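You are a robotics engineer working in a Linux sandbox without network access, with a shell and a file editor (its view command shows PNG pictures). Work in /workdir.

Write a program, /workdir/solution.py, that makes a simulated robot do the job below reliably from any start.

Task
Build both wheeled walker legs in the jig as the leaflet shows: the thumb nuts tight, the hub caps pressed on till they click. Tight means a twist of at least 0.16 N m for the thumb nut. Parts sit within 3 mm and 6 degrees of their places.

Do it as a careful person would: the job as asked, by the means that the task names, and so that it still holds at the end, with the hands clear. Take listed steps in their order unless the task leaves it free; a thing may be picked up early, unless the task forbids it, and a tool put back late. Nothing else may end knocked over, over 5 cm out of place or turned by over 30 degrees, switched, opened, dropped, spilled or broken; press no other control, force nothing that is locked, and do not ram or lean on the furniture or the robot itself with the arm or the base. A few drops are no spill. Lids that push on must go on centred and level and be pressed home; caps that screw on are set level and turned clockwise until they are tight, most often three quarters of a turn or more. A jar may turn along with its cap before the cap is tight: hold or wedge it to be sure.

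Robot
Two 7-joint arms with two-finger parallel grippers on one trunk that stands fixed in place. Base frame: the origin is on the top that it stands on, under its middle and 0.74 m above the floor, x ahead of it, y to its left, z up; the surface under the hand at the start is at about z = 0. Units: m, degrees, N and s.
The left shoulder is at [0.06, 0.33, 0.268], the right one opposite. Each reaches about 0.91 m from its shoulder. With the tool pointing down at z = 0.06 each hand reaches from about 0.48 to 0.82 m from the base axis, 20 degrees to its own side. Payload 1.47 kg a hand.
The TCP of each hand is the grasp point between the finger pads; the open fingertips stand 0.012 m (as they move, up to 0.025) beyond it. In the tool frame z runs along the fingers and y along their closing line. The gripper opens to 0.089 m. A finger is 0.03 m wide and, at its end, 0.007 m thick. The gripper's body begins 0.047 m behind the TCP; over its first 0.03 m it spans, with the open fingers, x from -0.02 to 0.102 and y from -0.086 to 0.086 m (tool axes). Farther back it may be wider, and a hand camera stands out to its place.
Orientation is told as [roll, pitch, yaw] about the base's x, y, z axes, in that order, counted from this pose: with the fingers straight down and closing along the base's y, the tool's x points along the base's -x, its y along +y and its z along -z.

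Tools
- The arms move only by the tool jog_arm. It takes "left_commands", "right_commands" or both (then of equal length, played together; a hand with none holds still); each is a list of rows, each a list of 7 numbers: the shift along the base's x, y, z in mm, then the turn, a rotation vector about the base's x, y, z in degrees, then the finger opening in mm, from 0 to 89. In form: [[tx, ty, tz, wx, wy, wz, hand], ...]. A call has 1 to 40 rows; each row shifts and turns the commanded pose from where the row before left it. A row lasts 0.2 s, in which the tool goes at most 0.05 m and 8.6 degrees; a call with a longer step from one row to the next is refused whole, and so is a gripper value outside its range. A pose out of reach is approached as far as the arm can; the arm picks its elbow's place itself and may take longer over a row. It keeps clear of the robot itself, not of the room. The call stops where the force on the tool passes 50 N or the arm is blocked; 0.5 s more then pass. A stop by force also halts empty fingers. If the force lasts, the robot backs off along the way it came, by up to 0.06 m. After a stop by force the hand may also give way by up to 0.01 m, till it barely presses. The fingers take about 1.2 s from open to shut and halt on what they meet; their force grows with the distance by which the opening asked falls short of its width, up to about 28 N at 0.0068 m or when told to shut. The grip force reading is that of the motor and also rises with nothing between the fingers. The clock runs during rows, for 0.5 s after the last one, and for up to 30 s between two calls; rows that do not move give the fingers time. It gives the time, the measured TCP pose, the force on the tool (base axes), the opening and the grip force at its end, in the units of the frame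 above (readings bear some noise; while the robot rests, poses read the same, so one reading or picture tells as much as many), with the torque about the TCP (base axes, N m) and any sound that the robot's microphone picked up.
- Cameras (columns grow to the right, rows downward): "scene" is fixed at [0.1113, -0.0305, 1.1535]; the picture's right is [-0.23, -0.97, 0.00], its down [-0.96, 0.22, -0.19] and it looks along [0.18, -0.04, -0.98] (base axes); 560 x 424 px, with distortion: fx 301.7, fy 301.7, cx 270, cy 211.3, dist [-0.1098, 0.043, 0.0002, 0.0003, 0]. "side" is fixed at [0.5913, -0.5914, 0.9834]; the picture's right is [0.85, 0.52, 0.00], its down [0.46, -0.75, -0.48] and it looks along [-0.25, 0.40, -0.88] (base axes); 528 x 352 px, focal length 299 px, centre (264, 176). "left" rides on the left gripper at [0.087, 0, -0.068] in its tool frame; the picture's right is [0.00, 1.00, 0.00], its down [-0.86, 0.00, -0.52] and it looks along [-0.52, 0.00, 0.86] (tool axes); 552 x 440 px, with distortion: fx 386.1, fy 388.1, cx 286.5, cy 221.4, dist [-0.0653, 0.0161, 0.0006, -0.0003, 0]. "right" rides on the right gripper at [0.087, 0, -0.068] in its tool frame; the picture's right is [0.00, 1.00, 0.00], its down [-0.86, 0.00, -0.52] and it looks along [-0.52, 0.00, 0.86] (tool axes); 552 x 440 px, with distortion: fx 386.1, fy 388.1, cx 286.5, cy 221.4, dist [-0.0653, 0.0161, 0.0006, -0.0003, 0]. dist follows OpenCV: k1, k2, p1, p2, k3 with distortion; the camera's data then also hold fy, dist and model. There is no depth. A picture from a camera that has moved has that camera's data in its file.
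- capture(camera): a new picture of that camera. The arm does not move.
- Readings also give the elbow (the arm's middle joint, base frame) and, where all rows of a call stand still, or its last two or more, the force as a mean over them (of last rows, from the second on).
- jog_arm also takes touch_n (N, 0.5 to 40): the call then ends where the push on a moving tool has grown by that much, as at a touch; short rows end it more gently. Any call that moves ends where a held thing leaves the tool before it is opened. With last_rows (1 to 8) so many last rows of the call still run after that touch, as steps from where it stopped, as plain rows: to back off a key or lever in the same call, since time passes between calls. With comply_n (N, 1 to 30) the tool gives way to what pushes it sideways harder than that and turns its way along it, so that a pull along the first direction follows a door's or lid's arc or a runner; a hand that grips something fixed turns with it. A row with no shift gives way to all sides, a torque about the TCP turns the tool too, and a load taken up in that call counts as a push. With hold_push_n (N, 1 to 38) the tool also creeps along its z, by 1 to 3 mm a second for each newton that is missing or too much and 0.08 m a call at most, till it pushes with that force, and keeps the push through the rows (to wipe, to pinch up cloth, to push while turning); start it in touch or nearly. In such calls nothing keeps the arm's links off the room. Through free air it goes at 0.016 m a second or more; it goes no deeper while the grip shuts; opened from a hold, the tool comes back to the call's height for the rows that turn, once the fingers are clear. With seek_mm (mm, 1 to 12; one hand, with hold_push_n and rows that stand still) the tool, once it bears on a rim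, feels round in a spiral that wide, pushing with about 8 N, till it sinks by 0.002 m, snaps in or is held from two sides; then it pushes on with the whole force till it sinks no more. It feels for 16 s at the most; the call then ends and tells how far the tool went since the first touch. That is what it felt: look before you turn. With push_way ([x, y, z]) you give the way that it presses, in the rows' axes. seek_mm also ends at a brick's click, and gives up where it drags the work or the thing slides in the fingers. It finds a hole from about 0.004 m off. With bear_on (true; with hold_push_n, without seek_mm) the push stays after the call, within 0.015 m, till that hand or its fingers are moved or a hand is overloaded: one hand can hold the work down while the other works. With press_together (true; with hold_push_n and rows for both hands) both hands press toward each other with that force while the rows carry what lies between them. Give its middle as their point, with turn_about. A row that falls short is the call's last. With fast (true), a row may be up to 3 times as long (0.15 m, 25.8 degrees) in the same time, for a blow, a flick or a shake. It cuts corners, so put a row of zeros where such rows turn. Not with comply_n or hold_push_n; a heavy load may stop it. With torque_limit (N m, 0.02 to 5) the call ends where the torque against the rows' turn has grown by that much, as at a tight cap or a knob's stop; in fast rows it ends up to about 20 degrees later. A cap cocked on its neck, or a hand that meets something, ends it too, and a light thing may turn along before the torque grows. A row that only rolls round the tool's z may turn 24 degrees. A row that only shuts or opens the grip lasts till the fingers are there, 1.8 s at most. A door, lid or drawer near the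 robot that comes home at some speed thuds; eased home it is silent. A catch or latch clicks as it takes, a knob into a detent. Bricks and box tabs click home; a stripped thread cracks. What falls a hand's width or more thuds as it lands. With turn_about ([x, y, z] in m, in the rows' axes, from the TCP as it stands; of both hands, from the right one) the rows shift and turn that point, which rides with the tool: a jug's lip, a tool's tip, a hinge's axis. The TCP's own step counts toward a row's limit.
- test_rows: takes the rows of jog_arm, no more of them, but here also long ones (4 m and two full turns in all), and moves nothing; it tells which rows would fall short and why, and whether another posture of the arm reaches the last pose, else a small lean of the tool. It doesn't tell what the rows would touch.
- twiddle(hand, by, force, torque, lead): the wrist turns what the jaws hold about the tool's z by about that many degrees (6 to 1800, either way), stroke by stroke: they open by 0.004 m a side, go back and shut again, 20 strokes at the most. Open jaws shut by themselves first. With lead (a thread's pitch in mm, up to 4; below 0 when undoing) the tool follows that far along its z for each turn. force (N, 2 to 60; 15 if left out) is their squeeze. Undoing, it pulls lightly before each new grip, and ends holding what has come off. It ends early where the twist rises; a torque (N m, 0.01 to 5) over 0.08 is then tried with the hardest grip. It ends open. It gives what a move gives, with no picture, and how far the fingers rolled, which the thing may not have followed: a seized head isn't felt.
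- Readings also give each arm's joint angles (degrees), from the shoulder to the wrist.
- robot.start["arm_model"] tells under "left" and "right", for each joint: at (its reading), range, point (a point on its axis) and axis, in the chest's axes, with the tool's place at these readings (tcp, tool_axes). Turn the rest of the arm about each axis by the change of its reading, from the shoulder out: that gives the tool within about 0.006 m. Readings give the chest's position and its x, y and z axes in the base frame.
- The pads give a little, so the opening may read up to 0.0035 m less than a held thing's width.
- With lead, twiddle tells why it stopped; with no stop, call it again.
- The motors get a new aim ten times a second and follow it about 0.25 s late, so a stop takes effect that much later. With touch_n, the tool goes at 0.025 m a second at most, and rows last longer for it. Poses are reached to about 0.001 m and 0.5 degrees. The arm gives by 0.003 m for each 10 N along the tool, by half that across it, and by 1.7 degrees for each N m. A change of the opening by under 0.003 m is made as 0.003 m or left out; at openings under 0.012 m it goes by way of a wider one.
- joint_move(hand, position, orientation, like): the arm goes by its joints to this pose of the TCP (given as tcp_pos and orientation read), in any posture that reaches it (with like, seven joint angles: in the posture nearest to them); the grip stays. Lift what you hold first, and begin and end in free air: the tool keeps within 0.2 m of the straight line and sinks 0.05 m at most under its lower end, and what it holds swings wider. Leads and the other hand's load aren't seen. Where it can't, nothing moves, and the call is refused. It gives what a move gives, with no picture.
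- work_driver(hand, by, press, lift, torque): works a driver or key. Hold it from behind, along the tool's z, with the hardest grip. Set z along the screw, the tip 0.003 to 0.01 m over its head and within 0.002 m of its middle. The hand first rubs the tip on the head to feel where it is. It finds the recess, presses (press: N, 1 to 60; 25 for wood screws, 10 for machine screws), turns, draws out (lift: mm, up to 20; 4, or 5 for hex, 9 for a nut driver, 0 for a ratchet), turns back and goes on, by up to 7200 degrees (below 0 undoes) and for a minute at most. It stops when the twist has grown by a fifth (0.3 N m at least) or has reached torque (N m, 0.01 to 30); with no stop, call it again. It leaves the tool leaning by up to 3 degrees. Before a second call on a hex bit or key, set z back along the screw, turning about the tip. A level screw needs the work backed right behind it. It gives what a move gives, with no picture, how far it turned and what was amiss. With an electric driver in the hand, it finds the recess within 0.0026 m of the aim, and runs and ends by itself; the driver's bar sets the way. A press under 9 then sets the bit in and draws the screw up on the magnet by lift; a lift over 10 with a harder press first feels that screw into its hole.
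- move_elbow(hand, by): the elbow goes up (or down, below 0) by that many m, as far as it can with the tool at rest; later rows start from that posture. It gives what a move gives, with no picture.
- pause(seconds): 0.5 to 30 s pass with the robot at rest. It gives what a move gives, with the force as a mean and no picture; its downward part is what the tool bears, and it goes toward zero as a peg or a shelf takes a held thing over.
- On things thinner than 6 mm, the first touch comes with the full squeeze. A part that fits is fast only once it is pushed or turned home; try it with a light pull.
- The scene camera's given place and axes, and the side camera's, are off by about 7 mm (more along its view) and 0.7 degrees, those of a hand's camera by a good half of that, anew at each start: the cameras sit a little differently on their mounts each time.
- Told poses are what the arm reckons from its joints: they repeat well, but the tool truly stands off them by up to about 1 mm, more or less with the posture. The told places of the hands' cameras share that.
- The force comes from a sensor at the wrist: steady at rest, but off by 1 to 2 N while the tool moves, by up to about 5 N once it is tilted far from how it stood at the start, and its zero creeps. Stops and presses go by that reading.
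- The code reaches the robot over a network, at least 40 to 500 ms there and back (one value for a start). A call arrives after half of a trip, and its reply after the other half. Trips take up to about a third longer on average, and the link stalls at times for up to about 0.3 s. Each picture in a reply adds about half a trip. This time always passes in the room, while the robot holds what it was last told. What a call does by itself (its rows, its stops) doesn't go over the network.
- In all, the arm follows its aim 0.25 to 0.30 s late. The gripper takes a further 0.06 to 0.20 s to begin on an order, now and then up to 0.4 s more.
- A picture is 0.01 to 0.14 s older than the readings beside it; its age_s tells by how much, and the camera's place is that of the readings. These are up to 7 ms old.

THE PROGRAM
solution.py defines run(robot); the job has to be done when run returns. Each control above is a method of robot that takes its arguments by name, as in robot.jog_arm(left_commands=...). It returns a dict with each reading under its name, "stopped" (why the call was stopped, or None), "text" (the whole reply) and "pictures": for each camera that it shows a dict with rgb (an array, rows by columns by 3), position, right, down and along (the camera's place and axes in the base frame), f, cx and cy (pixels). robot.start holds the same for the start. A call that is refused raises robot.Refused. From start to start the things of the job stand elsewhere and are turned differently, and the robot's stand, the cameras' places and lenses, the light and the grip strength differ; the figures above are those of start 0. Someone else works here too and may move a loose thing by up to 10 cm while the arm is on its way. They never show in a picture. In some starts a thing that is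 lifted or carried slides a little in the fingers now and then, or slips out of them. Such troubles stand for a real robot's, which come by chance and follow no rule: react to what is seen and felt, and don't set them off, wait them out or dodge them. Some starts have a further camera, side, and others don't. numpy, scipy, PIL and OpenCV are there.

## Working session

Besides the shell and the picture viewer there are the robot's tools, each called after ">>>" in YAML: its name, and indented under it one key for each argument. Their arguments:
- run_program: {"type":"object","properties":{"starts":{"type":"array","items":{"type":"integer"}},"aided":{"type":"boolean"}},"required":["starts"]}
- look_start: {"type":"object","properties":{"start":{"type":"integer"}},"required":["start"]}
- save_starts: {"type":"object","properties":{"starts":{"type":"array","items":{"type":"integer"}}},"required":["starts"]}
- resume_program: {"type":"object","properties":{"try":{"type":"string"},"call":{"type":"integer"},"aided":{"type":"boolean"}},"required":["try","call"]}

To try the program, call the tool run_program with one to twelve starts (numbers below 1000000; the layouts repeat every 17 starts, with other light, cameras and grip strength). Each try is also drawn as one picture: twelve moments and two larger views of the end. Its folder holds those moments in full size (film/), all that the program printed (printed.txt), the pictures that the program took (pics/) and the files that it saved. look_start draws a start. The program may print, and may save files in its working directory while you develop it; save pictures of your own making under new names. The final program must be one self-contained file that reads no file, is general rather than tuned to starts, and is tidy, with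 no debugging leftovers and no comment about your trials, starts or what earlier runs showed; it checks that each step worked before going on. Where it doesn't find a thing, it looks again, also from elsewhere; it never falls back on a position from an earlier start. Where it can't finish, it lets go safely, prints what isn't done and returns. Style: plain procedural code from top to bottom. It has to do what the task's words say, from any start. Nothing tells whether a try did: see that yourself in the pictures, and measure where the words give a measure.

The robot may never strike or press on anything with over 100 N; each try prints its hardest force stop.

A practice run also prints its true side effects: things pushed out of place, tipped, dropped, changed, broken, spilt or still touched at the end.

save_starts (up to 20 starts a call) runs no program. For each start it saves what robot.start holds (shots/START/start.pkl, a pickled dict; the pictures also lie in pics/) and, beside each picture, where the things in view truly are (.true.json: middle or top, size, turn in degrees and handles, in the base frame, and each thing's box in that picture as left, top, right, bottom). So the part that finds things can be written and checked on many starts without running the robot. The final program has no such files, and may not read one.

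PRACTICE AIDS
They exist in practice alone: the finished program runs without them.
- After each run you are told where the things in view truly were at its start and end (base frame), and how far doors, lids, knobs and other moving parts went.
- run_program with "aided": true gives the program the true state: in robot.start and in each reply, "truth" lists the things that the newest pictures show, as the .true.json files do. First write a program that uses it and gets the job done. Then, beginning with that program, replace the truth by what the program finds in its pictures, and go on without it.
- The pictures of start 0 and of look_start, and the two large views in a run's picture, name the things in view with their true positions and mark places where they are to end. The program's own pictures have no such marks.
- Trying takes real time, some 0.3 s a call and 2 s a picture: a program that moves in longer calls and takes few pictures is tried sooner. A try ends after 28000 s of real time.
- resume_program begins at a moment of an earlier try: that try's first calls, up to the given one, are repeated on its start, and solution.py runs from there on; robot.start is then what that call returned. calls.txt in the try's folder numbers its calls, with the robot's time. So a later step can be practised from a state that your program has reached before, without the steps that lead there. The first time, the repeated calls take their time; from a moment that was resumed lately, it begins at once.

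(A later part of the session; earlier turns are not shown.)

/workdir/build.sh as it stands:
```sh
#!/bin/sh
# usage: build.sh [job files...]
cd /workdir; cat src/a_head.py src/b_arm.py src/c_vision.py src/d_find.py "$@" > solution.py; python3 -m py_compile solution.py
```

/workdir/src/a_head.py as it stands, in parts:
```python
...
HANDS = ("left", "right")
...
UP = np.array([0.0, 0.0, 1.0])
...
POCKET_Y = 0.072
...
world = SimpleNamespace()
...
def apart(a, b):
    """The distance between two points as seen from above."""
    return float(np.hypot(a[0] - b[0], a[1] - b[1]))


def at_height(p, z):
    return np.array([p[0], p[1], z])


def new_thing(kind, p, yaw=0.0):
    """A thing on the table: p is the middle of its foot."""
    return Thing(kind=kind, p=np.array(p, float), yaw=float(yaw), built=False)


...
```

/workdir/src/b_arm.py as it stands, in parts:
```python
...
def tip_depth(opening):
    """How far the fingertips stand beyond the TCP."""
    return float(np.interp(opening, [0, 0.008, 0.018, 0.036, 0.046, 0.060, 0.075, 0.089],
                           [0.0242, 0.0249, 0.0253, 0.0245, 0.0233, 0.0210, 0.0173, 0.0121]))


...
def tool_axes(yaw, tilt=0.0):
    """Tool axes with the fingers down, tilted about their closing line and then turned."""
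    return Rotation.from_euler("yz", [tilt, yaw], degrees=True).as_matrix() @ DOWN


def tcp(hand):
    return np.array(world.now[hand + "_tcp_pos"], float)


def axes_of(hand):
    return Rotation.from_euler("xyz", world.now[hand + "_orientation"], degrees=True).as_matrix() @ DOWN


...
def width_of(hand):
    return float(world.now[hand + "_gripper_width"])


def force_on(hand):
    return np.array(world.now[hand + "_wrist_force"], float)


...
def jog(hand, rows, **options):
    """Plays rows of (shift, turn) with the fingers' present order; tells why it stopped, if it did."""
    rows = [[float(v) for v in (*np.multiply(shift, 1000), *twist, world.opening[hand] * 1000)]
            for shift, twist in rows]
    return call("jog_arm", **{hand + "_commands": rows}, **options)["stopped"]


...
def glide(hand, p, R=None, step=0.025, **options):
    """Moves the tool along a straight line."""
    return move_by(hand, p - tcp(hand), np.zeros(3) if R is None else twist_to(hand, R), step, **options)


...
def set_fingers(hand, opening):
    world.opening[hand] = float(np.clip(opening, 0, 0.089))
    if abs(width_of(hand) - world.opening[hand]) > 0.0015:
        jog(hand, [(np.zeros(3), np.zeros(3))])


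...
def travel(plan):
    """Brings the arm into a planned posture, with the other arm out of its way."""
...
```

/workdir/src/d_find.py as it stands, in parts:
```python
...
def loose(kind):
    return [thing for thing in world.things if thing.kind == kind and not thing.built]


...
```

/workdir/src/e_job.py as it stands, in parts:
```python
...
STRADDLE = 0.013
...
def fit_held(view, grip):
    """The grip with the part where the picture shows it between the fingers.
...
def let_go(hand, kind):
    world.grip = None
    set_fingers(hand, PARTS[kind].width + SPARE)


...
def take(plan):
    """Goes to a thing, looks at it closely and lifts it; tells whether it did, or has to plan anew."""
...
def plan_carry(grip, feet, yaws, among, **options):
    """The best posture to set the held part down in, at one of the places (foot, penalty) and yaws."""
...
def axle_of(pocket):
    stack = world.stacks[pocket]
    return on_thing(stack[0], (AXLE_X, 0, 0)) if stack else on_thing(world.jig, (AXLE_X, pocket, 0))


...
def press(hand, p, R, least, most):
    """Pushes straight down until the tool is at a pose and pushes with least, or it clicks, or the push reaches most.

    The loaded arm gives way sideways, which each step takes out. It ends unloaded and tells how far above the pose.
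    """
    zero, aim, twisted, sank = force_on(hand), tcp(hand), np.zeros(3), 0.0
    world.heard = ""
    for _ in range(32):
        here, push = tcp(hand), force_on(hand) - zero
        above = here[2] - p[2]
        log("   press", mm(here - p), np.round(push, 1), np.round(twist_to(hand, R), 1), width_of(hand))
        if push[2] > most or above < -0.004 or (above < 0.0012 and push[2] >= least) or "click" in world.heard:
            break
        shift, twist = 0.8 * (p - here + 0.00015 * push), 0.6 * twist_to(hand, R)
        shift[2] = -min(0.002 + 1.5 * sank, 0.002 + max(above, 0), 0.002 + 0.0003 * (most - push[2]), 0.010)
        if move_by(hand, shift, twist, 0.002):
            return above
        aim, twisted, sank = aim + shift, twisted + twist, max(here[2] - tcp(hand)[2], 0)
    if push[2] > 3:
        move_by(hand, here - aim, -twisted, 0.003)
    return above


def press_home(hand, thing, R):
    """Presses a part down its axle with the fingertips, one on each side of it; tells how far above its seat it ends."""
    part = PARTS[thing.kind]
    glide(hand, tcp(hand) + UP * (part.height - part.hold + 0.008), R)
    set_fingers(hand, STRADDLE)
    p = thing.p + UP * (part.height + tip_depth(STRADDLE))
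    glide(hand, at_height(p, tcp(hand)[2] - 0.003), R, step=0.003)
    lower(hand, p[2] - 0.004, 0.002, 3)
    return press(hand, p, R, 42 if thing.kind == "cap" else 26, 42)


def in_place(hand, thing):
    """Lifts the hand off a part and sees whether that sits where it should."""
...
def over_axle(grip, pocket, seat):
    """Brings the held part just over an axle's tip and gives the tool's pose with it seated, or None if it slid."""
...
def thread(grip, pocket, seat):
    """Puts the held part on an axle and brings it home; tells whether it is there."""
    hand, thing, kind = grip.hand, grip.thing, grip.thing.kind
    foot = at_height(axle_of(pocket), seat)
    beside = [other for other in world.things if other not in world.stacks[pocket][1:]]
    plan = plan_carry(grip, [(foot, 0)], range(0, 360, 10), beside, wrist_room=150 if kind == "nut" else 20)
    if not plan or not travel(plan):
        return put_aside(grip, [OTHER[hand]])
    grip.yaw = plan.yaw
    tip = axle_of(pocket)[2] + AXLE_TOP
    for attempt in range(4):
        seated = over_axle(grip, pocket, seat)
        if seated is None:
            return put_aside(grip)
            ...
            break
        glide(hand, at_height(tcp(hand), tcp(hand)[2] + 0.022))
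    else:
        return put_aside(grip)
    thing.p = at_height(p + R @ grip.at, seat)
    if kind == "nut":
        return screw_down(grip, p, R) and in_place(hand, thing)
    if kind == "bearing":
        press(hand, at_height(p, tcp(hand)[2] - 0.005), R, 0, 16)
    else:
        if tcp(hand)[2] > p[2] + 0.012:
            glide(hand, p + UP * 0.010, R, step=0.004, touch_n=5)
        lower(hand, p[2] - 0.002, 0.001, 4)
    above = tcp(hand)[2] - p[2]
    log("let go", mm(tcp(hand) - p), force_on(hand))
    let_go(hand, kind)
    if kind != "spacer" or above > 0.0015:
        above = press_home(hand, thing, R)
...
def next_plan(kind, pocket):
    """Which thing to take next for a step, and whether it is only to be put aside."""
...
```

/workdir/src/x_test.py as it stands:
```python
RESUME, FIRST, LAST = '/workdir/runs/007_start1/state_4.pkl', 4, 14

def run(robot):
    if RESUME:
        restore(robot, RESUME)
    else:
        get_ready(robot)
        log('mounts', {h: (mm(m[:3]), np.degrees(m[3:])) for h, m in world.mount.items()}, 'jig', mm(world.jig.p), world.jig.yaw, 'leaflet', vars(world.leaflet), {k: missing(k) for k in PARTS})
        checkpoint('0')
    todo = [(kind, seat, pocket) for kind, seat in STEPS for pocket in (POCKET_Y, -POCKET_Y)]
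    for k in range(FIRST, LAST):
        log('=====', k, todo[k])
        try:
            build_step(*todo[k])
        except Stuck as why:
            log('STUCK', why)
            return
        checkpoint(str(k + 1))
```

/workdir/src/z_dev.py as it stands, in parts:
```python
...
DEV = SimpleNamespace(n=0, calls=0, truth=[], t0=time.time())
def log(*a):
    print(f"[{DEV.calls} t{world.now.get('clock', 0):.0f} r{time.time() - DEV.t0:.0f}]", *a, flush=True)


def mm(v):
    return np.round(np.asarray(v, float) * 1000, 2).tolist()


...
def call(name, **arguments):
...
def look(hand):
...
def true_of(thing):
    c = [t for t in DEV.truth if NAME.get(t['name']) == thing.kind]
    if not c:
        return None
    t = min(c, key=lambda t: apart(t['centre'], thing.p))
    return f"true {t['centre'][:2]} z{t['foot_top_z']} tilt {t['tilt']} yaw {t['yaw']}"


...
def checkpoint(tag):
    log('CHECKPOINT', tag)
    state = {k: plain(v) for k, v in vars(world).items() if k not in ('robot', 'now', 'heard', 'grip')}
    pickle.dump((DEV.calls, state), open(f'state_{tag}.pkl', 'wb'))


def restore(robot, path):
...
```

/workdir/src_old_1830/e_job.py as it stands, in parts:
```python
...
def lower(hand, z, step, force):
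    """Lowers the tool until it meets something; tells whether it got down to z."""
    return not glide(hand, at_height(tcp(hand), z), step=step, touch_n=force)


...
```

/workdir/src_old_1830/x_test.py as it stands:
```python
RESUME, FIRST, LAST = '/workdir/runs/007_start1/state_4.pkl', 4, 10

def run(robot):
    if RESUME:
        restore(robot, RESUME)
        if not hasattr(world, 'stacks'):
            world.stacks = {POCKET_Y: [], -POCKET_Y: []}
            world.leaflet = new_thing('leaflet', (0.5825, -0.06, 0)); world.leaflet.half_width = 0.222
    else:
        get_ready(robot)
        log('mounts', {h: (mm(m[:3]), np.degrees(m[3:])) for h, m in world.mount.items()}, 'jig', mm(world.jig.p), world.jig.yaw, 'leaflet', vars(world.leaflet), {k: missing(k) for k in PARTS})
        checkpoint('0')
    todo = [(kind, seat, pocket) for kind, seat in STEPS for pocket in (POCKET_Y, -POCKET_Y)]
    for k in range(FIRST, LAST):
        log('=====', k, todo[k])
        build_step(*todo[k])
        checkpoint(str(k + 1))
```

>>> resume_program:
  try: "007_start1"
  call: 294
  aided: true

```text
start 1: the program ran to its end; ended at 528 s after 52 calls; force stops 0; side effects: none; picture: runs/009_start1/film.png
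truly, at the start (base frame, m): walker leg middle [0.397, -0.22, 0.045], turned -88.0 degrees; spacer middle [0.443, 0.304, 0.026], turned -90.0 degrees; ball bearing middle [0.444, 0.362, 0.024], turned -90.0 degrees; walker wheel middle [0.206, 0.231, 0.018], turned -154.0 degrees; ball bearing middle [0.444, 0.42, 0.024], turned -90.0 degrees; walker leg middle [0.423, -0.298, 0.045], turned -87.0 degrees; spacer middle [0.435, -0.371, 0.026], turned -94.0 degrees; ball bearing middle [0.431, -0.429, 0.024], turned -94.0 degrees; walker wheel middle [0.398, 0.141, 0.018], turned -117.0 degrees; ball bearing middle [0.426, -0.487, 0.024], turned -94.0 degrees; thumb nut middle [0.217, 0.089, 0.006], turned 112.0 degrees; hub cap middle [0.677, 0.299, 0.013], turned 150.0 degrees; thumb nut middle [0.271, -0.474, 0.006], turned -174.0 degrees; hub cap middle [0.548, -0.374, 0.013], turned -5.0 degrees; walker leaflet middle [0.679, -0.06, 0.133], turned -90.0 degrees; right parts board middle [0.431, -0.429, 0.013], turned -94.0 degrees
truly, at the end (base frame, m): walker leg middle [0.39, -0.132, 0.057], turned -90.0 degrees; spacer middle [0.275, 0.013, 0.046], turned -143.0 degrees; ball bearing middle [0.275, 0.013, 0.084], turned -153.0 degrees; walker wheel middle [0.206, 0.231, 0.018], turned -154.0 degrees; ball bearing middle [0.444, 0.42, 0.024], turned -90.0 degrees; walker leg middle [0.39, 0.012, 0.057], turned -90.0 degrees; spacer middle [0.275, -0.132, 0.046], turned -45.0 degrees; ball bearing middle [0.431, -0.429, 0.024], turned -94.0 degrees; walker wheel middle [0.398, 0.141, 0.018], turned -117.0 degrees; ball bearing middle [0.426, -0.487, 0.024], turned -94.0 degrees; thumb nut middle [0.217, 0.089, 0.006], turned 112.0 degrees; hub cap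 middle [0.677, 0.299, 0.013], turned 150.0 degrees; thumb nut middle [0.271, -0.474, 0.006], turned -174.0 degrees; hub cap middle [0.548, -0.374, 0.013], turned -5.0 degrees; right parts board middle [0.431, -0.429, 0.013], turned -94.0 degrees; walker leaflet middle [0.679, -0.06, 0.133], turned -90.0 degrees
[294 t451 r1] ===== 4 ('bearing', 0.052, 0.072)
[301 t461 r21] bearing left high [443.39, 361.9, 20.0] 0.0 low [0.15, 0.26, 0.0] m1.00 s1.00 both [0.02, -0.1, -0.43] m1.00 true [0.444, 0.362] z[0.02, 0.027] tilt 0 yaw -90.0
[306 t469 r41] gripped 0.0216 27.3 at [0.43, 0.0, 25.44] seen [0.11, 0.0, -0.0] 1.0
[315 t484 r92]    held [0.11, 0.03, 0.0] 0.72
[315 t484 r92] axle [0.56, 1.01, 0.34] m0.79 s1.00 [275.93, 12.18, 11.66]
[318 t488 r104]    approach [-0.25, 0.21, -0.44] [0.26 0.25 0.4 ]
[319 t490 r113] entered [0.74, -0.95, 100.07] [ 0.1 -0.1  0.7]
[319 t490 r113]    press [-0.15, 0.11, 5.0] [0. 0. 0.] [0.3 0.4 0.4] 0.0216
[320 t492 r117]    press [0.05, -0.39, 5.0] [-0.8  1.1  4.6] [-0.2 -0.1  0. ] 0.0216
[321 t493 r122]    press [0.05, -0.19, 5.0] [-2.2  1.8  8.6] [-0.2 -0.1  0. ] 0.0216
[322 t494 r127]    press [0.15, -0.69, 3.7] [-2.8  1.5 10.7] [-0.1  0.4  0.1] 0.0216
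[323 t496 r131]    press [0.25, -0.59, 3.2] [-3.   2.8 15.3] [0.4 0.2 0.1] 0.0216
[324 t497 r136]    press [0.25, -0.49, 2.6] [-3.6  2.3 17.8] [0.5 0.2 0.1] 0.0216
[325 t499 r143] let go [0.35, -0.39, 45.56] [ 0.3 -0.1  1.5]
[330 t506 r158]    press [0.97, -0.98, 46.7] [0. 0. 0.] [ 0.1 -0.3  0.1] 0.0125
[331 t507 r161]    press [0.17, 0.02, 46.6] [ 1.2 -1.5  2.7] [0.2 0.4 0.1] 0.0125
[332 t508 r166]    press [0.07, -0.98, 46.6] [-0.1  0.7  6.7] [-0.1  0.1  0.1] 0.0125
[333 t510 r170]    press [0.07, -0.58, 46.5] [-1.5  0.7 10.4] [-0.   0.1  0.2] 0.0127
[334 t511 r175]    press [0.27, -0.68, 46.4] [-2.7  1.8 14.7] [ 0.3 -0.1 -0.3] 0.0127
[335 t512 r180]    press [0.17, -0.78, 46.4] [-2.2  1.6 17.6] [ 0.3  0.2 -0.2] 0.0127
[336 t513 r184]    press [0.17, -0.68, 46.1] [-2.9  1.1 21.7] [0.4 0.2 0.3] 0.0132
[337 t515 r189]    press [0.27, -0.68, 44.5] [-3.7  0.2 21.7] [0.1 0.2 0. ] 0.0127
[338 t516 r195]    press [0.37, -0.78, 42.1] [-2.5  1.6 26.1] [ 0.1  0.3 -0.1] 0.0132
[339 t518 r199]    press [0.37, -0.78, 37.0] [-1.9  0.5 27.4] [0.1 0.1 0. ] 0.0132
[340 t519 r205]    press [0.37, -1.18, 36.8] [-5.7  3.5 40.2] [0.1 0.1 0.1] 0.0139
[341 t521 r209]    press [0.27, -0.98, 36.8] [-5.   2.3 43.1] [0.3 0.2 0.1] 0.0137
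[342 t523 r215] pressed 36.8 False
[346 t528 r223] bearing in place? [-0.08, -5.56, 0.0] -0.0 m0.15 s1.00 true [0.275, 0.013] z[0.081, 0.088] tilt 0 yaw -153.0
[346 t528 r223] STUCK not in place
```

```bash
cd /workdir; cat > src/x_exp.py <<'E'
def run(robot):
    restore(robot, '/workdir/runs/007_start1/state_4.pkl')
    DEV.calls = 346
    hand = 'left'
    b = min(loose('bearing'), key=lambda t: apart(t.p, (0.444, 0.362))); world.things.remove(b)
    b.p = at_height(axle_of(POCKET_Y), 0.052); b.built = True
    world.opening = {h: width_of(h) for h in HANDS}
    Z = np.zeros(3)
    for k in range(2):
        call('pause', seconds=5); look(hand); log(true_of(b))
    R = tool_axes(np.degrees(np.arctan2(-axes_of(hand)[1, 0], -axes_of(hand)[0, 0])))
    set_fingers(hand, STRADDLE)
    p = np.array([0.2759, 0.0122, 0.052]) + UP * (0.007 + tip_depth(STRADDLE))
    glide(hand, p + UP * 0.055, R); glide(hand, p + UP * 0.05, R)
    zero = force_on(hand)
    lower(hand, p[2] - 0.002, 0.002, 2)
    log('touch', mm(tcp(hand) - p), force_on(hand) - zero)
    look(hand); log(true_of(b))
    log('press', press(hand, p, R, 20, 30))
    look(hand); log(true_of(b))
    in_place(hand, b)
    world.things.append(b); world.stacks[POCKET_Y].append(b)

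    pocket, seat = -POCKET_Y, 0.052
    plan, _ = next_plan('bearing', pocket)
    assert take(plan)
    grip = world.grip; hand = grip.hand
    foot = at_height(axle_of(pocket), seat)
    plan = plan_carry(grip, [(foot, 0)], range(0, 360, 10), [t for t in world.things if t not in world.stacks[pocket][1:]], wrist_room=120)
    travel(plan); grip.yaw = plan.yaw
    p, R = over_axle(grip, pocket, seat)
    checkpoint('over')
    zero = force_on(hand)
    lower(hand, p[2] + 0.040, 0.001, 3)
    b2 = new_thing('bearing', foot)
    def report(tag):
        log(tag, mm(tcp(hand) - p), np.round(force_on(hand) - zero, 1), world.now[hand + '_wrist_torque'], world.now[hand + '_orientation'], width_of(hand))
    report('entered')
    for k in range(8):
        rows = [(Z, UP * 15)] * 2 + [(Z, -UP * 15)] * 4 + [(Z, UP * 15)] * 4 + [(Z, -UP * 15)] * 2
        jog(hand, rows, hold_push_n=6)
        report('twisted')
        v = look(hand); log(true_of(b2), mm(fit_held(v, grip).at - grip.first.at))
        if tcp(hand)[2] < p[2] + 0.001:
            break
    let_go(hand, 'bearing')
    for k in range(2):
        call('pause', seconds=3); look(hand); log(true_of(b2))
E
./build.sh src/e_job.py src/z_dev.py src/x_exp.py
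```

```text
(no output)
```

>>> resume_program:
  try: "009_start1"
  call: 346
  aided: true

```text
start 1: the program ran to its end; ended at 677 s after 92 calls; force stops 0; side effects: none; picture: runs/010_start1/film.png
truly, at the start (base frame, m): walker leg middle [0.397, -0.22, 0.045], turned -88.0 degrees; spacer middle [0.443, 0.304, 0.026], turned -90.0 degrees; ball bearing middle [0.444, 0.362, 0.024], turned -90.0 degrees; walker wheel middle [0.206, 0.231, 0.018], turned -154.0 degrees; ball bearing middle [0.444, 0.42, 0.024], turned -90.0 degrees; walker leg middle [0.423, -0.298, 0.045], turned -87.0 degrees; spacer middle [0.435, -0.371, 0.026], turned -94.0 degrees; ball bearing middle [0.431, -0.429, 0.024], turned -94.0 degrees; walker wheel middle [0.398, 0.141, 0.018], turned -117.0 degrees; ball bearing middle [0.426, -0.487, 0.024], turned -94.0 degrees; thumb nut middle [0.217, 0.089, 0.006], turned 112.0 degrees; hub cap middle [0.677, 0.299, 0.013], turned 150.0 degrees; thumb nut middle [0.271, -0.474, 0.006], turned -174.0 degrees; hub cap middle [0.548, -0.374, 0.013], turned -5.0 degrees; walker leaflet middle [0.679, -0.06, 0.133], turned -90.0 degrees; right parts board middle [0.431, -0.429, 0.013], turned -94.0 degrees
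truly, at the end (base frame, m): walker leg middle [0.39, -0.132, 0.057], turned -90.0 degrees; spacer middle [0.275, 0.013, 0.046], turned -141.0 degrees; ball bearing middle [0.275, 0.013, 0.055], turned -153.0 degrees; walker wheel middle [0.206, 0.231, 0.018], turned -154.0 degrees; ball bearing middle [0.444, 0.42, 0.024], turned -90.0 degrees; walker leg middle [0.39, 0.012, 0.057], turned -90.0 degrees; spacer middle [0.275, -0.131, 0.046], turned -45.0 degrees; ball bearing middle [0.275, -0.131, 0.069], turned 53.0 degrees; walker wheel middle [0.398, 0.141, 0.018], turned -117.0 degrees; ball bearing middle [0.426, -0.487, 0.024], turned -94.0 degrees; thumb nut middle [0.217, 0.089, 0.006], turned 112.0 degrees; hub cap middle [0.677, 0.299, 0.013], turned 150.0 degrees; thumb nut middle [0.271, -0.474, 0.006], turned -174.0 degrees; hub cap middle [0.548, -0.374, 0.013], turned -5.0 degrees; right parts board middle [0.431, -0.429, 0.013], turned -94.0 degrees; left parts board middle [0.444, 0.362, 0.013], turned -90.0 degrees
0004
[378 t578 r361] true [0.275, 0.013] z[0.052, 0.059] tilt 0 yaw -153.0
[382 t584 r373] bearing in place? [-0.14, -0.23, -0.0] 0.0 m0.87 s1.00 true [0.275, 0.013] z[0.052, 0.059] tilt 0 yaw -153.0
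[389 t593 r393] bearing right high [430.72, -429.56, 20.0] 0.0 low [-0.16, 0.22, -0.0] m1.00 s1.00 both [-0.08, 0.21, -0.07] m1.00 true [0.431, -0.429] z[0.02, 0.027] tilt 0 yaw -94.0
[394 t601 r410] gripped 0.0221 27.0 at [-0.51, 0.0, 26.97] seen [-0.31, 0.06, 0.0] 1.0
[403 t617 r454]    held [0.06, -0.02, -0.0] 0.72
[403 t617 r454] axle [-0.33, -0.09, -0.12] m0.75 s1.00 [274.79, -132.27, 12.12]
[406 t621 r463]    approach [0.45, 0.07, 0.53] [ 0.  0. -0.]
[406 t621 r463] CHECKPOINT over
[407 t624 r470] entered [0.15, 0.47, 47.93] [0.1 0.2 0. ] [0.05, 0.03, 0.0] [0.0, 0.0, 180.0] 0.0221
[408 t627 r482] twisted [0.35, 0.87, 42.93] [-0.1 -0.4  4.2] [0.11, -0.01, 0.03] [-0.3, 0.2, -179.7] 0.0221
[410 t628 r487] true [0.275, -0.131] z[0.095, 0.102] tilt 0 yaw 56.0 [0.01, -0.03, -0.0]
[411 t632 r497] twisted [0.25, 0.97, 39.03] [ 0.3 -0.7  3.9] [0.05, 0.03, 0.04] [-0.4, 0.0, -179.8] 0.0221
[413 t633 r502] true [0.275, -0.131] z[0.091, 0.098] tilt 0 yaw 55.0 [-0.23, -0.03, -0.0]
[414 t637 r515] twisted [0.45, 0.67, 34.63] [-1.2 -0.2  4.7] [0.06, 0.04, 0.04] [-0.2, 0.2, -179.8] 0.0216
[416 t638 r521] true [0.275, -0.131] z[0.087, 0.094] tilt 0 yaw 53.0 [-0.15, -0.04, -0.0]
[417 t642 r532] twisted [0.15, 0.97, 30.03] [-1.2 -1.3  4.8] [0.03, 0.03, 0.04] [-0.1, 0.1, -179.7] 0.0216
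[419 t643 r538] true [0.275, -0.131] z[0.083, 0.09] tilt 0 yaw 53.0 [-0.09, -0.04, -0.0]
[420 t647 r549] twisted [0.65, 1.17, 25.83] [ 1.  -1.   5.4] [0.01, -0.01, 0.02] [0.0, 0.0, -179.7] 0.0216
[422 t648 r554] true [0.275, -0.131] z[0.078, 0.085] tilt 0 yaw 53.0 [-0.14, -0.03, -0.0]
[423 t652 r564] twisted [0.15, 0.77, 21.43] [0.8 0.5 3. ] [0.05, 0.0, 0.05] [-0.4, -0.1, -179.8] 0.0216
[425 t654 r570] true [0.275, -0.131] z[0.074, 0.081] tilt 0 yaw 53.0 [-0.12, -0.02, -0.0]
[426 t657 r581] twisted [0.55, 0.87, 17.33] [0.2 0.6 3.1] [0.08, 0.03, 0.05] [-0.3, 0.1, -179.7] 0.0216
[428 t659 r586] true [0.275, -0.131] z[0.07, 0.077] tilt 0 yaw 53.0 [-0.16, -0.05, -0.0]
[429 t662 r596] twisted [0.25, 0.77, 12.73] [-1.1 -1.   5.8] [0.01, 0.04, 0.02] [-0.3, 0.1, -179.6] 0.0216
[431 t664 r601] true [0.275, -0.131] z[0.065, 0.072] tilt 0 yaw 53.0 [-0.14, -0.04, -0.0]
[435 t671 r616] true [0.275, -0.131] z[0.065, 0.072] tilt 0 yaw 53.0
[438 t677 r627] true [0.275, -0.131] z[0.065, 0.072] tilt 0 yaw 53.0
```

```bash
cd /workdir; cut -c1-200 runs/010_start1/printed.txt | head -40
```

```text
[349 t535 r237] true [0.275, 0.013] z[0.081, 0.088] tilt 0 yaw -153.0
[352 t543 r249] true [0.275, 0.013] z[0.081, 0.088] tilt 0 yaw -153.0
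[356 t551 r265] touch [0.8, -0.4, 28.8] [0.2 0.9 1.2]
[358 t552 r270] true [0.275, 0.013] z[0.081, 0.088] tilt 0 yaw -153.0
[358 t552 r270]    press [0.4, -0.1, 28.6] [0. 0. 0.] [ 0.1  0.  -0. ] 0.0125
[359 t554 r274]    press [0.6, -0.4, 28.6] [-1.6  1.5  5. ] [0. 0. 0.] 0.0127
[360 t556 r277]    press [0.5, -0.3, 28.6] [-0.6  1.4  8.2] [0.1 0.1 0. ] 0.0127
[361 t557 r282]    press [0.6, -0.5, 28.5] [ 0.2  1.2 11. ] [-0.2 -0.   0. ] 0.0127
[362 t558 r286]    press [0.6, -0.6, 28.4] [-1.2  2.9 15.6] [-0.1  0.1 -0. ] 0.0127
[363 t559 r291]    press [0.3, -0.7, 28.5] [-2.7  2.6 19.3] [0.1 0.1 0.1] 0.0132
[364 t561 r295]    press [0.3, -0.7, 28.5] [-1.9  2.6 22.1] [0.3 0.2 0. ] 0.0132
[365 t562 r300]    press [0.2, -0.8, 28.4] [-1.   2.1 24.7] [0.4 0.4 0. ] 0.0132
[366 t563 r304]    press [0.4, -1.0, 26.5] [-1.4 -0.2 24.9] [0.3 0.1 0.1] 0.0132
[367 t564 r309]    press [0.7, -0.7, 23.6] [ 0.4 -0.8 25.4] [0.5 0.3 0. ] 0.0127
[368 t566 r313]    press [0.6, -0.9, 20.0] [-0.4 -1.1 25.7] [-0.   0.1  0.1] 0.0127
[369 t567 r318]    press [0.2, -0.6, 17.2] [ 1.5 -0.7 24.9] [-0.   0.2  0. ] 0.0127
[370 t569 r323]    press [0.1, -0.4, 13.4] [ 1.2 -1.7 25.8] [ 0.3 -0.  -0.2] 0.0132
[371 t570 r326]    press [0.3, -0.5, 10.7] [-0.2 -3.  26.8] [ 0.  -0.1 -0. ] 0.0132
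[372 t571 r330]    press [0.2, -0.3, 8.4] [ 1.8 -2.1 26.6] [ 0.   0.  -0.1] 0.0132
[373 t572 r334]    press [0.0, -0.3, 4.7] [ 1.5 -2.2 26.7] [ 0.   0.  -0.1] 0.0132
[374 t574 r337]    press [0.0, -0.3, 1.3] [ 0.7 -2.5 26.3] [-0.1 -0.1 -0.1] 0.0132
[375 t575 r342]    press [0.2, -0.3, -0.5] [-0.9 -0.9 29.7] [-0.1 -0.1 -0.1] 0.0127
[376 t577 r354] press -0.0005000000000000004
[378 t578 r361] true [0.275, 0.013] z[0.052, 0.059] tilt 0 yaw -153.0
[382 t584 r373] bearing in place? [-0.14, -0.23, -0.0] 0.0 m0.87 s1.00 true [0.275, 0.013] z[0.052, 0.059] tilt 0 yaw -153.0
[389 t593 r393] bearing right high [430.72, -429.56, 20.0] 0.0 low [-0.16, 0.22, -0.0] m1.00 s1.00 both [-0.08, 0.21, -0.07] m1.00 true [0.431, -0.429] z[0.02, 0.027] tilt 0 yaw -94.0
[394 t601 r410] gripped 0.0221 27.0 at [-0.51, 0.0, 26.97] seen [-0.31, 0.06, 0.0] 1.0
[403 t617 r454]    held [0.06, -0.02, -0.0] 0.72
[403 t617 r454] axle [-0.33, -0.09, -0.12] m0.75 s1.00 [274.79, -132.27, 12.12]
[406 t621 r463]    approach [0.45, 0.07, 0.53] [ 0.  0. -0.]
[406 t621 r463] CHECKPOINT over
[407 t624 r470] entered [0.15, 0.47, 47.93] [0.1 0.2 0. ] [0.05, 0.03, 0.0] [0.0, 0.0, 180.0] 0.0221
[408 t627 r482] twisted [0.35, 0.87, 42.93] [-0.1 -0.4  4.2] [0.11, -0.01, 0.03] [-0.3, 0.2, -179.7] 0.0221
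[410 t628 r487] true [0.275, -0.131] z[0.095, 0.102] tilt 0 yaw 56.0 [0.01, -0.03, -0.0]
[411 t632 r497] twisted [0.25, 0.97, 39.03] [ 0.3 -0.7  3.9] [0.05, 0.03, 0.04] [-0.4, 0.0, -179.8] 0.0221
[413 t633 r502] true [0.275, -0.131] z[0.091, 0.098] tilt 0 yaw 55.0 [-0.23, -0.03, -0.0]
[414 t637 r515] twisted [0.45, 0.67, 34.63] [-1.2 -0.2  4.7] [0.06, 0.04, 0.04] [-0.2, 0.2, -179.8] 0.0216
[416 t638 r521] true [0.275, -0.131] z[0.087, 0.094] tilt 0 yaw 53.0 [-0.15, -0.04, -0.0]
[417 t642 r532] twisted [0.15, 0.97, 30.03] [-1.2 -1.3  4.8] [0.03, 0.03, 0.04] [-0.1, 0.1, -179.7] 0.0216
[419 t643 r538] true [0.275, -0.131] z[0.083, 0.09] tilt 0 yaw 53.0 [-0.09, -0.04, -0.0]
```

```bash
cd /workdir
python3 - <<'E'
p='/workdir/src/e_job.py'; s=open(p).read()
s=s.replace('''        shift[2] = -min(0.002 + 1.5 * sank, 0.002 + max(above, 0), 0.002 + 0.0003 * (most - push[2]), 0.010)
''','''        shift[2] = -0.002 - min(0.0001 * max(push[2], 0) + min(sank, max(above, 0)), 0.0003 * (most - push[2]))
''')
s=s.replace('''def press_home(hand, thing, R):''','''def wring_down(hand, p):
    """Works a tight part down its axle to a height by twisting it to and fro under a light push."""
    for _ in range(10):
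        here = tcp(hand)
        if here[2] < p[2]:
            break
        swings = [1] * 2 + ([-1] * 4 + [1] * 4) * (1 if here[2] < p[2] + 0.008 else 2) + [-1] * 2
        jog(hand, [((p - here) * [0.5, 0.5, 0], np.zeros(3))] + [(np.zeros(3), UP * 22 * way) for way in swings],
            hold_push_n=7)
        log("   wrung", mm(tcp(hand) - p), force_on(hand), world.now[hand + "_wrist_torque"], width_of(hand))
        if here[2] - tcp(hand)[2] < 0.001:
            break


def press_home(hand, thing, R):''')
s=s.replace('''        press(hand, at_height(p, tcp(hand)[2] - 0.005), R, 0, 16)
''','''        wring_down(hand, p + UP * (0.0015 if seat < 0.06 else 0.0055))
''')
s=s.replace('''wrist_room=150 if kind == "nut" else 20)''','''wrist_room={"nut": 150, "bearing": 60}.get(kind, 20))''')
open(p,'w').write(s)
E
./build.sh src/e_job.py src/z_dev.py src/x_test.py; cat src/x_test.py | head -2
```

```text
RESUME, FIRST, LAST = '/workdir/runs/007_start1/state_4.pkl', 4, 14
```

>>> resume_program:
  try: "007_start1"
  call: 294
  aided: true

```text
start 1: the program ran to its end; ended at 1077 s after 314 calls; force stops 0; side effects: none; picture: runs/011_start1/film.png
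truly, at the start (base frame, m): walker leg middle [0.397, -0.22, 0.045], turned -88.0 degrees; spacer middle [0.443, 0.304, 0.026], turned -90.0 degrees; ball bearing middle [0.444, 0.362, 0.024], turned -90.0 degrees; walker wheel middle [0.206, 0.231, 0.018], turned -154.0 degrees; ball bearing middle [0.444, 0.42, 0.024], turned -90.0 degrees; walker leg middle [0.423, -0.298, 0.045], turned -87.0 degrees; spacer middle [0.435, -0.371, 0.026], turned -94.0 degrees; ball bearing middle [0.431, -0.429, 0.024], turned -94.0 degrees; walker wheel middle [0.398, 0.141, 0.018], turned -117.0 degrees; ball bearing middle [0.426, -0.487, 0.024], turned -94.0 degrees; thumb nut middle [0.217, 0.089, 0.006], turned 112.0 degrees; hub cap middle [0.677, 0.299, 0.013], turned 150.0 degrees; thumb nut middle [0.271, -0.474, 0.006], turned -174.0 degrees; hub cap middle [0.548, -0.374, 0.013], turned -5.0 degrees; walker leaflet middle [0.679, -0.06, 0.133], turned -90.0 degrees; right parts board middle [0.431, -0.429, 0.013], turned -94.0 degrees
truly, at the end (base frame, m): walker leg middle [0.39, -0.132, 0.057], turned -90.0 degrees; ball bearing middle [0.268, 0.014, 0.068], turned -163.0 degrees; walker wheel middle [0.275, -0.132, 0.071], turned 136.0 degrees; ball bearing middle [0.275, -0.133, 0.086], turned 159.0 degrees; walker leg middle [0.383, 0.013, 0.064], turned -90.0 degrees; ball bearing middle [0.275, -0.132, 0.055], turned -15.0 degrees; walker wheel middle [0.269, 0.014, 0.084], turned -148.0 degrees; ball bearing middle [0.27, 0.014, 0.1], turned -34.0 degrees; thumb nut middle [0.271, 0.014, 0.116], turned 148.0 degrees; hub cap middle [0.677, 0.299, 0.013], turned 150.0 degrees; thumb nut middle [0.271, -0.474, 0.006], turned -174.0 degrees; hub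 cap middle [0.548, -0.374, 0.013], turned -5.0 degrees; right parts board middle [0.431, -0.429, 0.013], turned -94.0 degrees; walker leaflet middle [0.679, -0.06, 0.133], turned -90.0 degrees; left parts board middle [0.444, 0.362, 0.013], turned -90.0 degrees
24 r2905] entered [-0.6, 0.77, 100.0] [ 0.2 -0.3  1. ]
[557 t930 r2956]    wrung [0.32, -0.39, 0.8] [-0.2  0.9  5.8] [0.04, 0.05, 0.05] 0.0216
[558 t934 r2992]    wrung [0.12, -0.29, -2.9] [-0.5  1.2  6.4] [0.01, 0.03, 0.06] 0.0216
[558 t934 r2992] let go [0.12, -0.29, 2.6] [-0.5  1.2  6.4]
[563 t941 r3018]    press [-0.23, 0.06, 3.1] [0. 0. 0.] [ 0.1  0.3 -0.2] 0.0127
[564 t942 r3026]    press [0.07, -0.24, 3.0] [-0.7  1.1  3.7] [-0.3 -0.2 -0.2] 0.0125
[565 t944 r3035]    press [0.07, -0.04, 3.0] [-1.  -1.1  5.8] [ 0.1 -0.1  0.3] 0.0125
[566 t945 r3042]    press [0.27, -0.24, 2.9] [-1.3  1.9 12.2] [ 0.2 -0.1  0.3] 0.0127
[567 t946 r3053]    press [0.37, -0.14, 1.9] [-1.   1.5 16.2] [ 0.4  0.5 -0.2] 0.0127
[568 t948 r3066]    press [0.77, -0.54, -1.9] [-0.1  0.4 16.2] [-0.2 -0.1 -0.2] 0.0127
[569 t949 r3079]    press [0.47, -0.24, -2.0] [-0.7  1.2 21.7] [ 0.3  0.2 -0.1] 0.0127
[570 t950 r3098]    press [0.77, -0.54, -2.0] [-0.3  1.3 28.8] [-0.   0.1 -0.1] 0.0127
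[571 t953 r3119] pressed -2.0 False
[575 t957 r3134] bearing in place? [-0.05, -1.41, 0.0] 0.0 m0.82 s1.00 true [0.275, -0.132] z[0.052, 0.059] tilt 0 yaw -15.0
[575 t957 r3134] CHECKPOINT 10
[575 t957 r3134] ===== 10 ('nut', 0.0915, 0.072)
[581 t967 r3155] nut left high [216.72, 88.57, 0.0] -0.0 low [-0.22, 0.45, 0.0] m0.98 s1.00 both [-0.18, 0.4, 0.04] m0.96 true [0.217, 0.089] z[0.0, 0.013] tilt 0 yaw 112.0
[586 t975 r3175] gripped 0.0252 27.5 at [0.42, -0.0, 29.56] seen [0.13, -0.02, -0.0] 1.0
[594 t987 r3217]    held [-0.04, 0.05, -0.0] 1.0
[594 t987 r3217] axle [-0.75, -0.65, 0.57] m0.76 s1.00 [275.69, 12.21, 11.43]
[597 t991 r3230]    approach [0.46, -0.35, -0.16] [ 0.  0. -0.]
[598 t994 r3246] entered [0.79, -0.89, 99.94] [-1.   0.9  0.2]
[599 t1036 r3477]     twiddle stopped:  {'fingers rolled': 720.0, 'strokes': 5}
[599 t1036 r3477] fingers rolled: 720.0 | strokes: 5 [-0.94, 1.05, 6.34] [0.1 0.3 0.6] [-0.05, 0.01, 0.0] 0.0384
[601 t1037 r3482] true [0.275, 0.013] z[0.096, 0.109] tilt 0 yaw 148.0
[602 t1070 r3623]     twiddle stopped: the arm has no room for the strokes {'fingers rolled': 3.0, 'strokes': 5}
[602 t1070 r3623] fingers rolled: 3.0 | strokes: 5 | stopped: the arm has no room for the strokes [-2.04, -1.65, 7.34] [3.4 1.6 1.2] [0.13, 0.04, -0.01] 0.0252
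[604 t1071 r3635] true [0.274, 0.011] z[0.096, 0.109] tilt 1 yaw 148.0
[608 t1076 r3666] nut in place? [-1.52, -2.72, 0.0] 0.0 m0.26 s1.00 true [0.271, 0.014] z[0.108, 0.123] tilt 3 yaw 148.0
[608 t1076 r3666] STUCK not in place
```

```bash
cd /workdir; cut -c1-190 runs/011_start1/printed.txt | grep -v "   press " | head -120
```

```text
[294 t451 r1085] ===== 4 ('bearing', 0.052, 0.072)
[301 t461 r1109] bearing left high [443.66, 361.83, 20.0] 0.0 low [-0.02, 0.3, 0.0] m1.00 s1.00 both [-0.1, -0.02, -0.36] m1.00 true [0.444, 0.362] z[0.02, 0.027] tilt 0 yaw -90.0
[306 t468 r1132] gripped 0.0216 27.4 at [0.21, -0.0, 26.76] seen [-0.15, -0.0, -0.0] 1.0
[307 t472 r1143]     jog_arm stopped: stopped in row 10 (left hand): the held thing left the tool; the commanded pose is now the {}
[307 t472 r1143] DROPPED [444.0, 361.8, 179.9]
[321 t492 r1191] bearing left high [443.37, 362.25, 20.0] 0.0 low [0.19, -0.3, 0.0] m0.98 s1.00 both [-0.03, 0.04, -0.33] m1.00 true [0.443, 0.362] z[0.02, 0.027] tilt 0 yaw -96.0
[326 t500 r1210] gripped 0.0221 27.2 at [0.39, -0.0, 26.73] seen [0.09, -0.04, -0.0] 0.99
[335 t515 r1262]    held [0.01, -0.01, 0.0] 1.0
[335 t515 r1262] axle [0.73, -0.97, -0.1] m0.61 s1.00 [275.68, 11.96, 12.1]
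[338 t519 r1274]    approach [-0.69, -0.23, 0.87] [-0.22  0.01 -0.  ]
[339 t522 r1285] entered [0.25, -1.02, 99.76] [0.5 0.1 0.6]
[340 t528 r1314]    wrung [-0.19, -0.43, 39.67] [ 0.4 -0.1  5.4] [0.02, 0.02, 0.08] 0.0216
[341 t533 r1348]    wrung [0.21, 0.07, 33.47] [-0.6 -0.3  4.1] [-0.03, 0.05, 0.1] 0.0211
[342 t539 r1383]    wrung [0.41, -0.13, 28.17] [-1.5 -0.1  6.4] [0.07, 0.07, 0.09] 0.0211
[343 t544 r1417]    wrung [0.01, -0.13, 22.47] [ 0.9 -0.4  4.6] [0.09, 0.1, 0.05] 0.0211
[344 t550 r1447]    wrung [-0.19, 0.27, 17.17] [-0.8  0.5  4.8] [-0.08, 0.1, 0.09] 0.0211
[345 t555 r1481]    wrung [0.01, 0.17, 12.07] [ 1.2 -1.   3.9] [0.0, 0.03, 0.09] 0.0211
[346 t561 r1508]    wrung [-0.29, 0.27, 6.77] [-1.1 -0.1  5.4] [0.06, 0.0, 0.07] 0.0211
[347 t564 r1531]    wrung [0.21, 0.07, 3.57] [-0.8  0.   4.8] [0.02, 0.04, 0.07] 0.0211
[348 t568 r1553]    wrung [0.11, 0.07, 0.37] [ 0.9 -0.7  4.6] [-0.01, 0.06, 0.08] 0.0211
[349 t572 r1574]    wrung [0.01, -0.13, -3.03] [1.4 0.  3.7] [-0.02, 0.06, 0.08] 0.0211
[349 t572 r1574] let go [0.01, -0.13, -1.53] [1.4 0.  3.7]
[360 t588 r1641] pressed -0.3 False
[364 t593 r1654] bearing in place? [0.05, -1.41, 0.0] -0.0 m0.85 s1.00 true [0.276, 0.011] z[0.052, 0.059] tilt 0 yaw -163.0
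[364 t593 r1654] CHECKPOINT 5
[364 t593 r1654] ===== 5 ('bearing', 0.052, -0.072)
[371 t603 r1677] bearing right high [430.82, -429.57, 20.0] -0.0 low [0.1, 0.25, 0.0] m1.00 s1.00 both [-0.15, -0.05, 0.48] m1.00 true [0.431, -0.429] z[0.02, 0.027] tilt 0 yaw -94.0
[376 t610 r1699] gripped 0.0221 27.6 at [0.32, 0.0, 26.12] seen [-0.01, 0.11, 0.0] 1.0
[386 t626 r1748]    held [-0.06, 0.0, -0.0] 1.0
[386 t626 r1748] axle [-0.67, 0.31, -0.02] m0.72 s1.00 [274.45, -132.05, 12.02]
[389 t630 r1762]    approach [0.75, 0.0, 0.68] [-0.42  0.04  0.2 ]
[390 t633 r1772] entered [0.43, 0.68, 100.48] [ 0.3 -0.2 -1.4]
[391 t638 r1797]    wrung [1.15, 0.9, 34.18] [-0.4 -1.7  5.3] [0.02, 0.04, 0.03] 0.0221
[392 t644 r1825]    wrung [1.05, 0.7, 22.18] [ 0.3 -0.4  3.8] [0.03, 0.01, 0.05] 0.0221
[393 t649 r1855]    wrung [0.25, 0.2, 10.58] [-0.7 -0.2  5.6] [0.05, 0.05, 0.02] 0.0221
[394 t655 r1885]    wrung [0.15, 0.6, -1.42] [-0.2  0.1  4.8] [0.08, 0.03, 0.05] 0.0221
[394 t655 r1885] let go [0.15, 0.6, 0.08] [-0.2  0.1  4.8]
[405 t672 r1978] pressed -0.7 False
[409 t676 r1991] bearing in place? [0.16, 0.99, -0.0] -0.0 m0.87 s1.00 true [0.275, -0.131] z[0.052, 0.059] tilt 0 yaw -14.0
[409 t676 r1991] CHECKPOINT 6
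[409 t676 r1991] ===== 6 ('wheel', 0.0535, 0.072)
[415 t684 r2010] wheel left high [397.69, 140.55, 0.0] -0.0 low [-0.16, 0.1, -0.0] m0.88 s0.94 both [-0.1, 0.06, 0.02] m0.91 true [0.398, 0.141] z[0.0, 0.036] tilt 0 yaw -117.0
[420 t692 r2034] gripped 0.0473 24.9 at [-0.13, 0.0, 45.38] seen [0.29, -0.03, 0.0] 0.57
[426 t706 r2075]    held [-0.01, 0.0, 0.0] 0.57
[426 t706 r2075] axle [-1.14, -1.73, 0.23] m0.67 s1.00 [276.03, 11.18, 11.77]
[429 t711 r2088]    approach [-0.54, -0.07, -0.48] [-0.02 -0.1  -0.3 ]
[430 t715 r2101] entered [0.41, -2.36, 92.02] [-0.1 -0.3 -0.9]
[432 t720 r2112] let go [-0.24, 0.33, 3.62] [ 0.1 -0.1 -1.2]
[443 t737 r2198] pressed -1.1 False
[447 t742 r2210] wheel in place? [-0.55, -0.63, -0.0] -0.0 m1.00 s1.00 true [0.276, 0.01] z[0.053, 0.089] tilt 0 yaw -147.0
[447 t742 r2210] CHECKPOINT 7
[447 t742 r2210] ===== 7 ('wheel', 0.0535, -0.072)
[455 t756 r2244] wheel left high [205.85, 231.1, 0.0] 0.0 low [0.19, 0.31, 0.0] m0.78 s0.94 both [0.14, 0.29, 0.31] m0.91 true [0.206, 0.231] z[0.0, 0.036] tilt 0 yaw -154.0
[460 t764 r2264] gripped 0.0473 26.1 at [-0.17, -0.0, 46.29] seen [0.65, 0.01, 0.0] 0.62
[467 t778 r2303]    held [0.02, -0.04, 0.0] 0.62
[467 t778 r2303] axle [-0.37, -1.1, -0.81] m0.68 s1.00 [274.75, -131.26, 12.81]
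[470 t783 r2317]    approach [-0.29, 0.06, 0.51] [-0.1 -0.1  0. ]
[471 t787 r2327] entered [-0.44, 1.34, 91.01] [-0.4 -0.3 -0.8]
[473 t793 r2346] let go [-0.19, 0.16, -0.39] [-0.3  0.  -1.3]
[485 t811 r2455] pressed -1.2 False
[489 t815 r2470] wheel in place? [0.32, -0.33, -0.0] -0.0 m1.00 s1.00 true [0.275, -0.132] z[0.053, 0.089] tilt 0 yaw 136.0
[489 t815 r2470] CHECKPOINT 8
[489 t815 r2470] ===== 8 ('bearing', 0.0845, 0.072)
[495 t823 r2490] bearing right high [426.19, -487.04, 20.0] 0.0 low [0.28, -0.02, 0.0] m1.00 s1.00 both [0.05, -0.11, -0.29] m1.00 true [0.426, -0.487] z[0.02, 0.027] tilt 0 yaw -94.0
[500 t830 r2507] gripped 0.0221 27.7 at [0.36, 0.0, 26.29] seen [0.26, 0.08, -0.0] 1.0
[509 t848 r2553]    held [0.02, -0.01, 0.0] 1.0
[509 t848 r2553] axle [-2.14, 0.58, 0.36] m0.75 s0.91 [276.14, 11.07, 11.64]
[512 t852 r2562]    approach [0.17, 0.02, 0.51] [ 0.1   0.02 -0.  ]
[513 t855 r2572] entered [0.72, -2.04, 100.21] [ 0.5  0.3 -0.2]
[514 t861 r2612]    wrung [0.17, 0.52, 2.21] [-1.8 -1.6  7.3] [0.02, 0.06, 0.1] 0.0211
[515 t865 r2644]    wrung [0.07, 0.22, -0.99] [-0.1  0.6  4.4] [0.07, 0.07, 0.11] 0.0211
[515 t865 r2644] let go [0.07, 0.22, 4.51] [-0.1  0.6  4.4]
[528 t884 r2765] pressed -1.1 False
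[532 t888 r2779] bearing in place? [-0.06, 1.88, 0.0] 0.0 m0.82 s1.00 true [0.276, 0.012] z[0.052, 0.059] tilt 0 yaw -163.0
[532 t888 r2779] CHECKPOINT 9
[532 t888 r2779] ===== 9 ('bearing', 0.0845, -0.072)
[538 t895 r2797] bearing left high [443.83, 420.01, 20.0] -0.0 low [0.1, -0.23, 0.0] m1.00 s1.00 both [-0.06, -0.08, -0.2] m1.00 true [0.444, 0.42] z[0.02, 0.027] tilt 0 yaw -90.0
[543 t902 r2817] gripped 0.0216 27.4 at [0.17, 0.0, 26.7] seen [-0.19, -0.01, -0.0] 1.0
[552 t918 r2876]    held [0.04, -0.01, 0.0] 1.0
[552 t918 r2876] axle [0.25, 1.08, 0.7] m0.51 s0.91 [274.13, -131.86, 11.3]
[555 t922 r2892]    approach [0.32, 0.11, -0.2] [ 0.08 -0.06  0.1 ]
[556 t924 r2905] entered [-0.6, 0.77, 100.0] [ 0.2 -0.3  1. ]
[557 t930 r2956]    wrung [0.32, -0.39, 0.8] [-0.2  0.9  5.8] [0.04, 0.05, 0.05] 0.0216
[558 t934 r2992]    wrung [0.12, -0.29, -2.9] [-0.5  1.2  6.4] [0.01, 0.03, 0.06] 0.0216
[558 t934 r2992] let go [0.12, -0.29, 2.6] [-0.5  1.2  6.4]
[571 t953 r3119] pressed -2.0 False
[575 t957 r3134] bearing in place? [-0.05, -1.41, 0.0] 0.0 m0.82 s1.00 true [0.275, -0.132] z[0.052, 0.059] tilt 0 yaw -15.0
[575 t957 r3134] CHECKPOINT 10
[575 t957 r3134] ===== 10 ('nut', 0.0915, 0.072)
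[581 t967 r3155] nut left high [216.72, 88.57, 0.0] -0.0 low [-0.22, 0.45, 0.0] m0.98 s1.00 both [-0.18, 0.4, 0.04] m0.96 true [0.217, 0.089] z[0.0, 0.013] tilt 0 yaw 112.0
[586 t975 r3175] gripped 0.0252 27.5 at [0.42, -0.0, 29.56] seen [0.13, -0.02, -0.0] 1.0
[594 t987 r3217]    held [-0.04, 0.05, -0.0] 1.0
[594 t987 r3217] axle [-0.75, -0.65, 0.57] m0.76 s1.00 [275.69, 12.21, 11.43]
[597 t991 r3230]    approach [0.46, -0.35, -0.16] [ 0.  0. -0.]
[598 t994 r3246] entered [0.79, -0.89, 99.94] [-1.   0.9  0.2]
[599 t1036 r3477]     twiddle stopped:  {'fingers rolled': 720.0, 'strokes': 5}
[599 t1036 r3477] fingers rolled: 720.0 | strokes: 5 [-0.94, 1.05, 6.34] [0.1 0.3 0.6] [-0.05, 0.01, 0.0] 0.0384
[601 t1037 r3482] true [0.275, 0.013] z[0.096, 0.109] tilt 0 yaw 148.0
[602 t1070 r3623]     twiddle stopped: the arm has no room for the strokes {'fingers rolled': 3.0, 'strokes': 5}
[602 t1070 r3623] fingers rolled: 3.0 | strokes: 5 | stopped: the arm has no room for the strokes [-2.04, -1.65, 7.34] [3.4 1.6 1.2] [0.13, 0.04, -0.01] 0.0252
[604 t1071 r3635] true [0.274, 0.011] z[0.096, 0.109] tilt 1 yaw 148.0
[608 t1076 r3666] nut in place? [-1.52, -2.72, 0.0] 0.0 m0.26 s1.00 true [0.271, 0.014] z[0.108, 0.123] tilt 3 yaw 148.0
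[608 t1076 r3666] STUCK not in place
```

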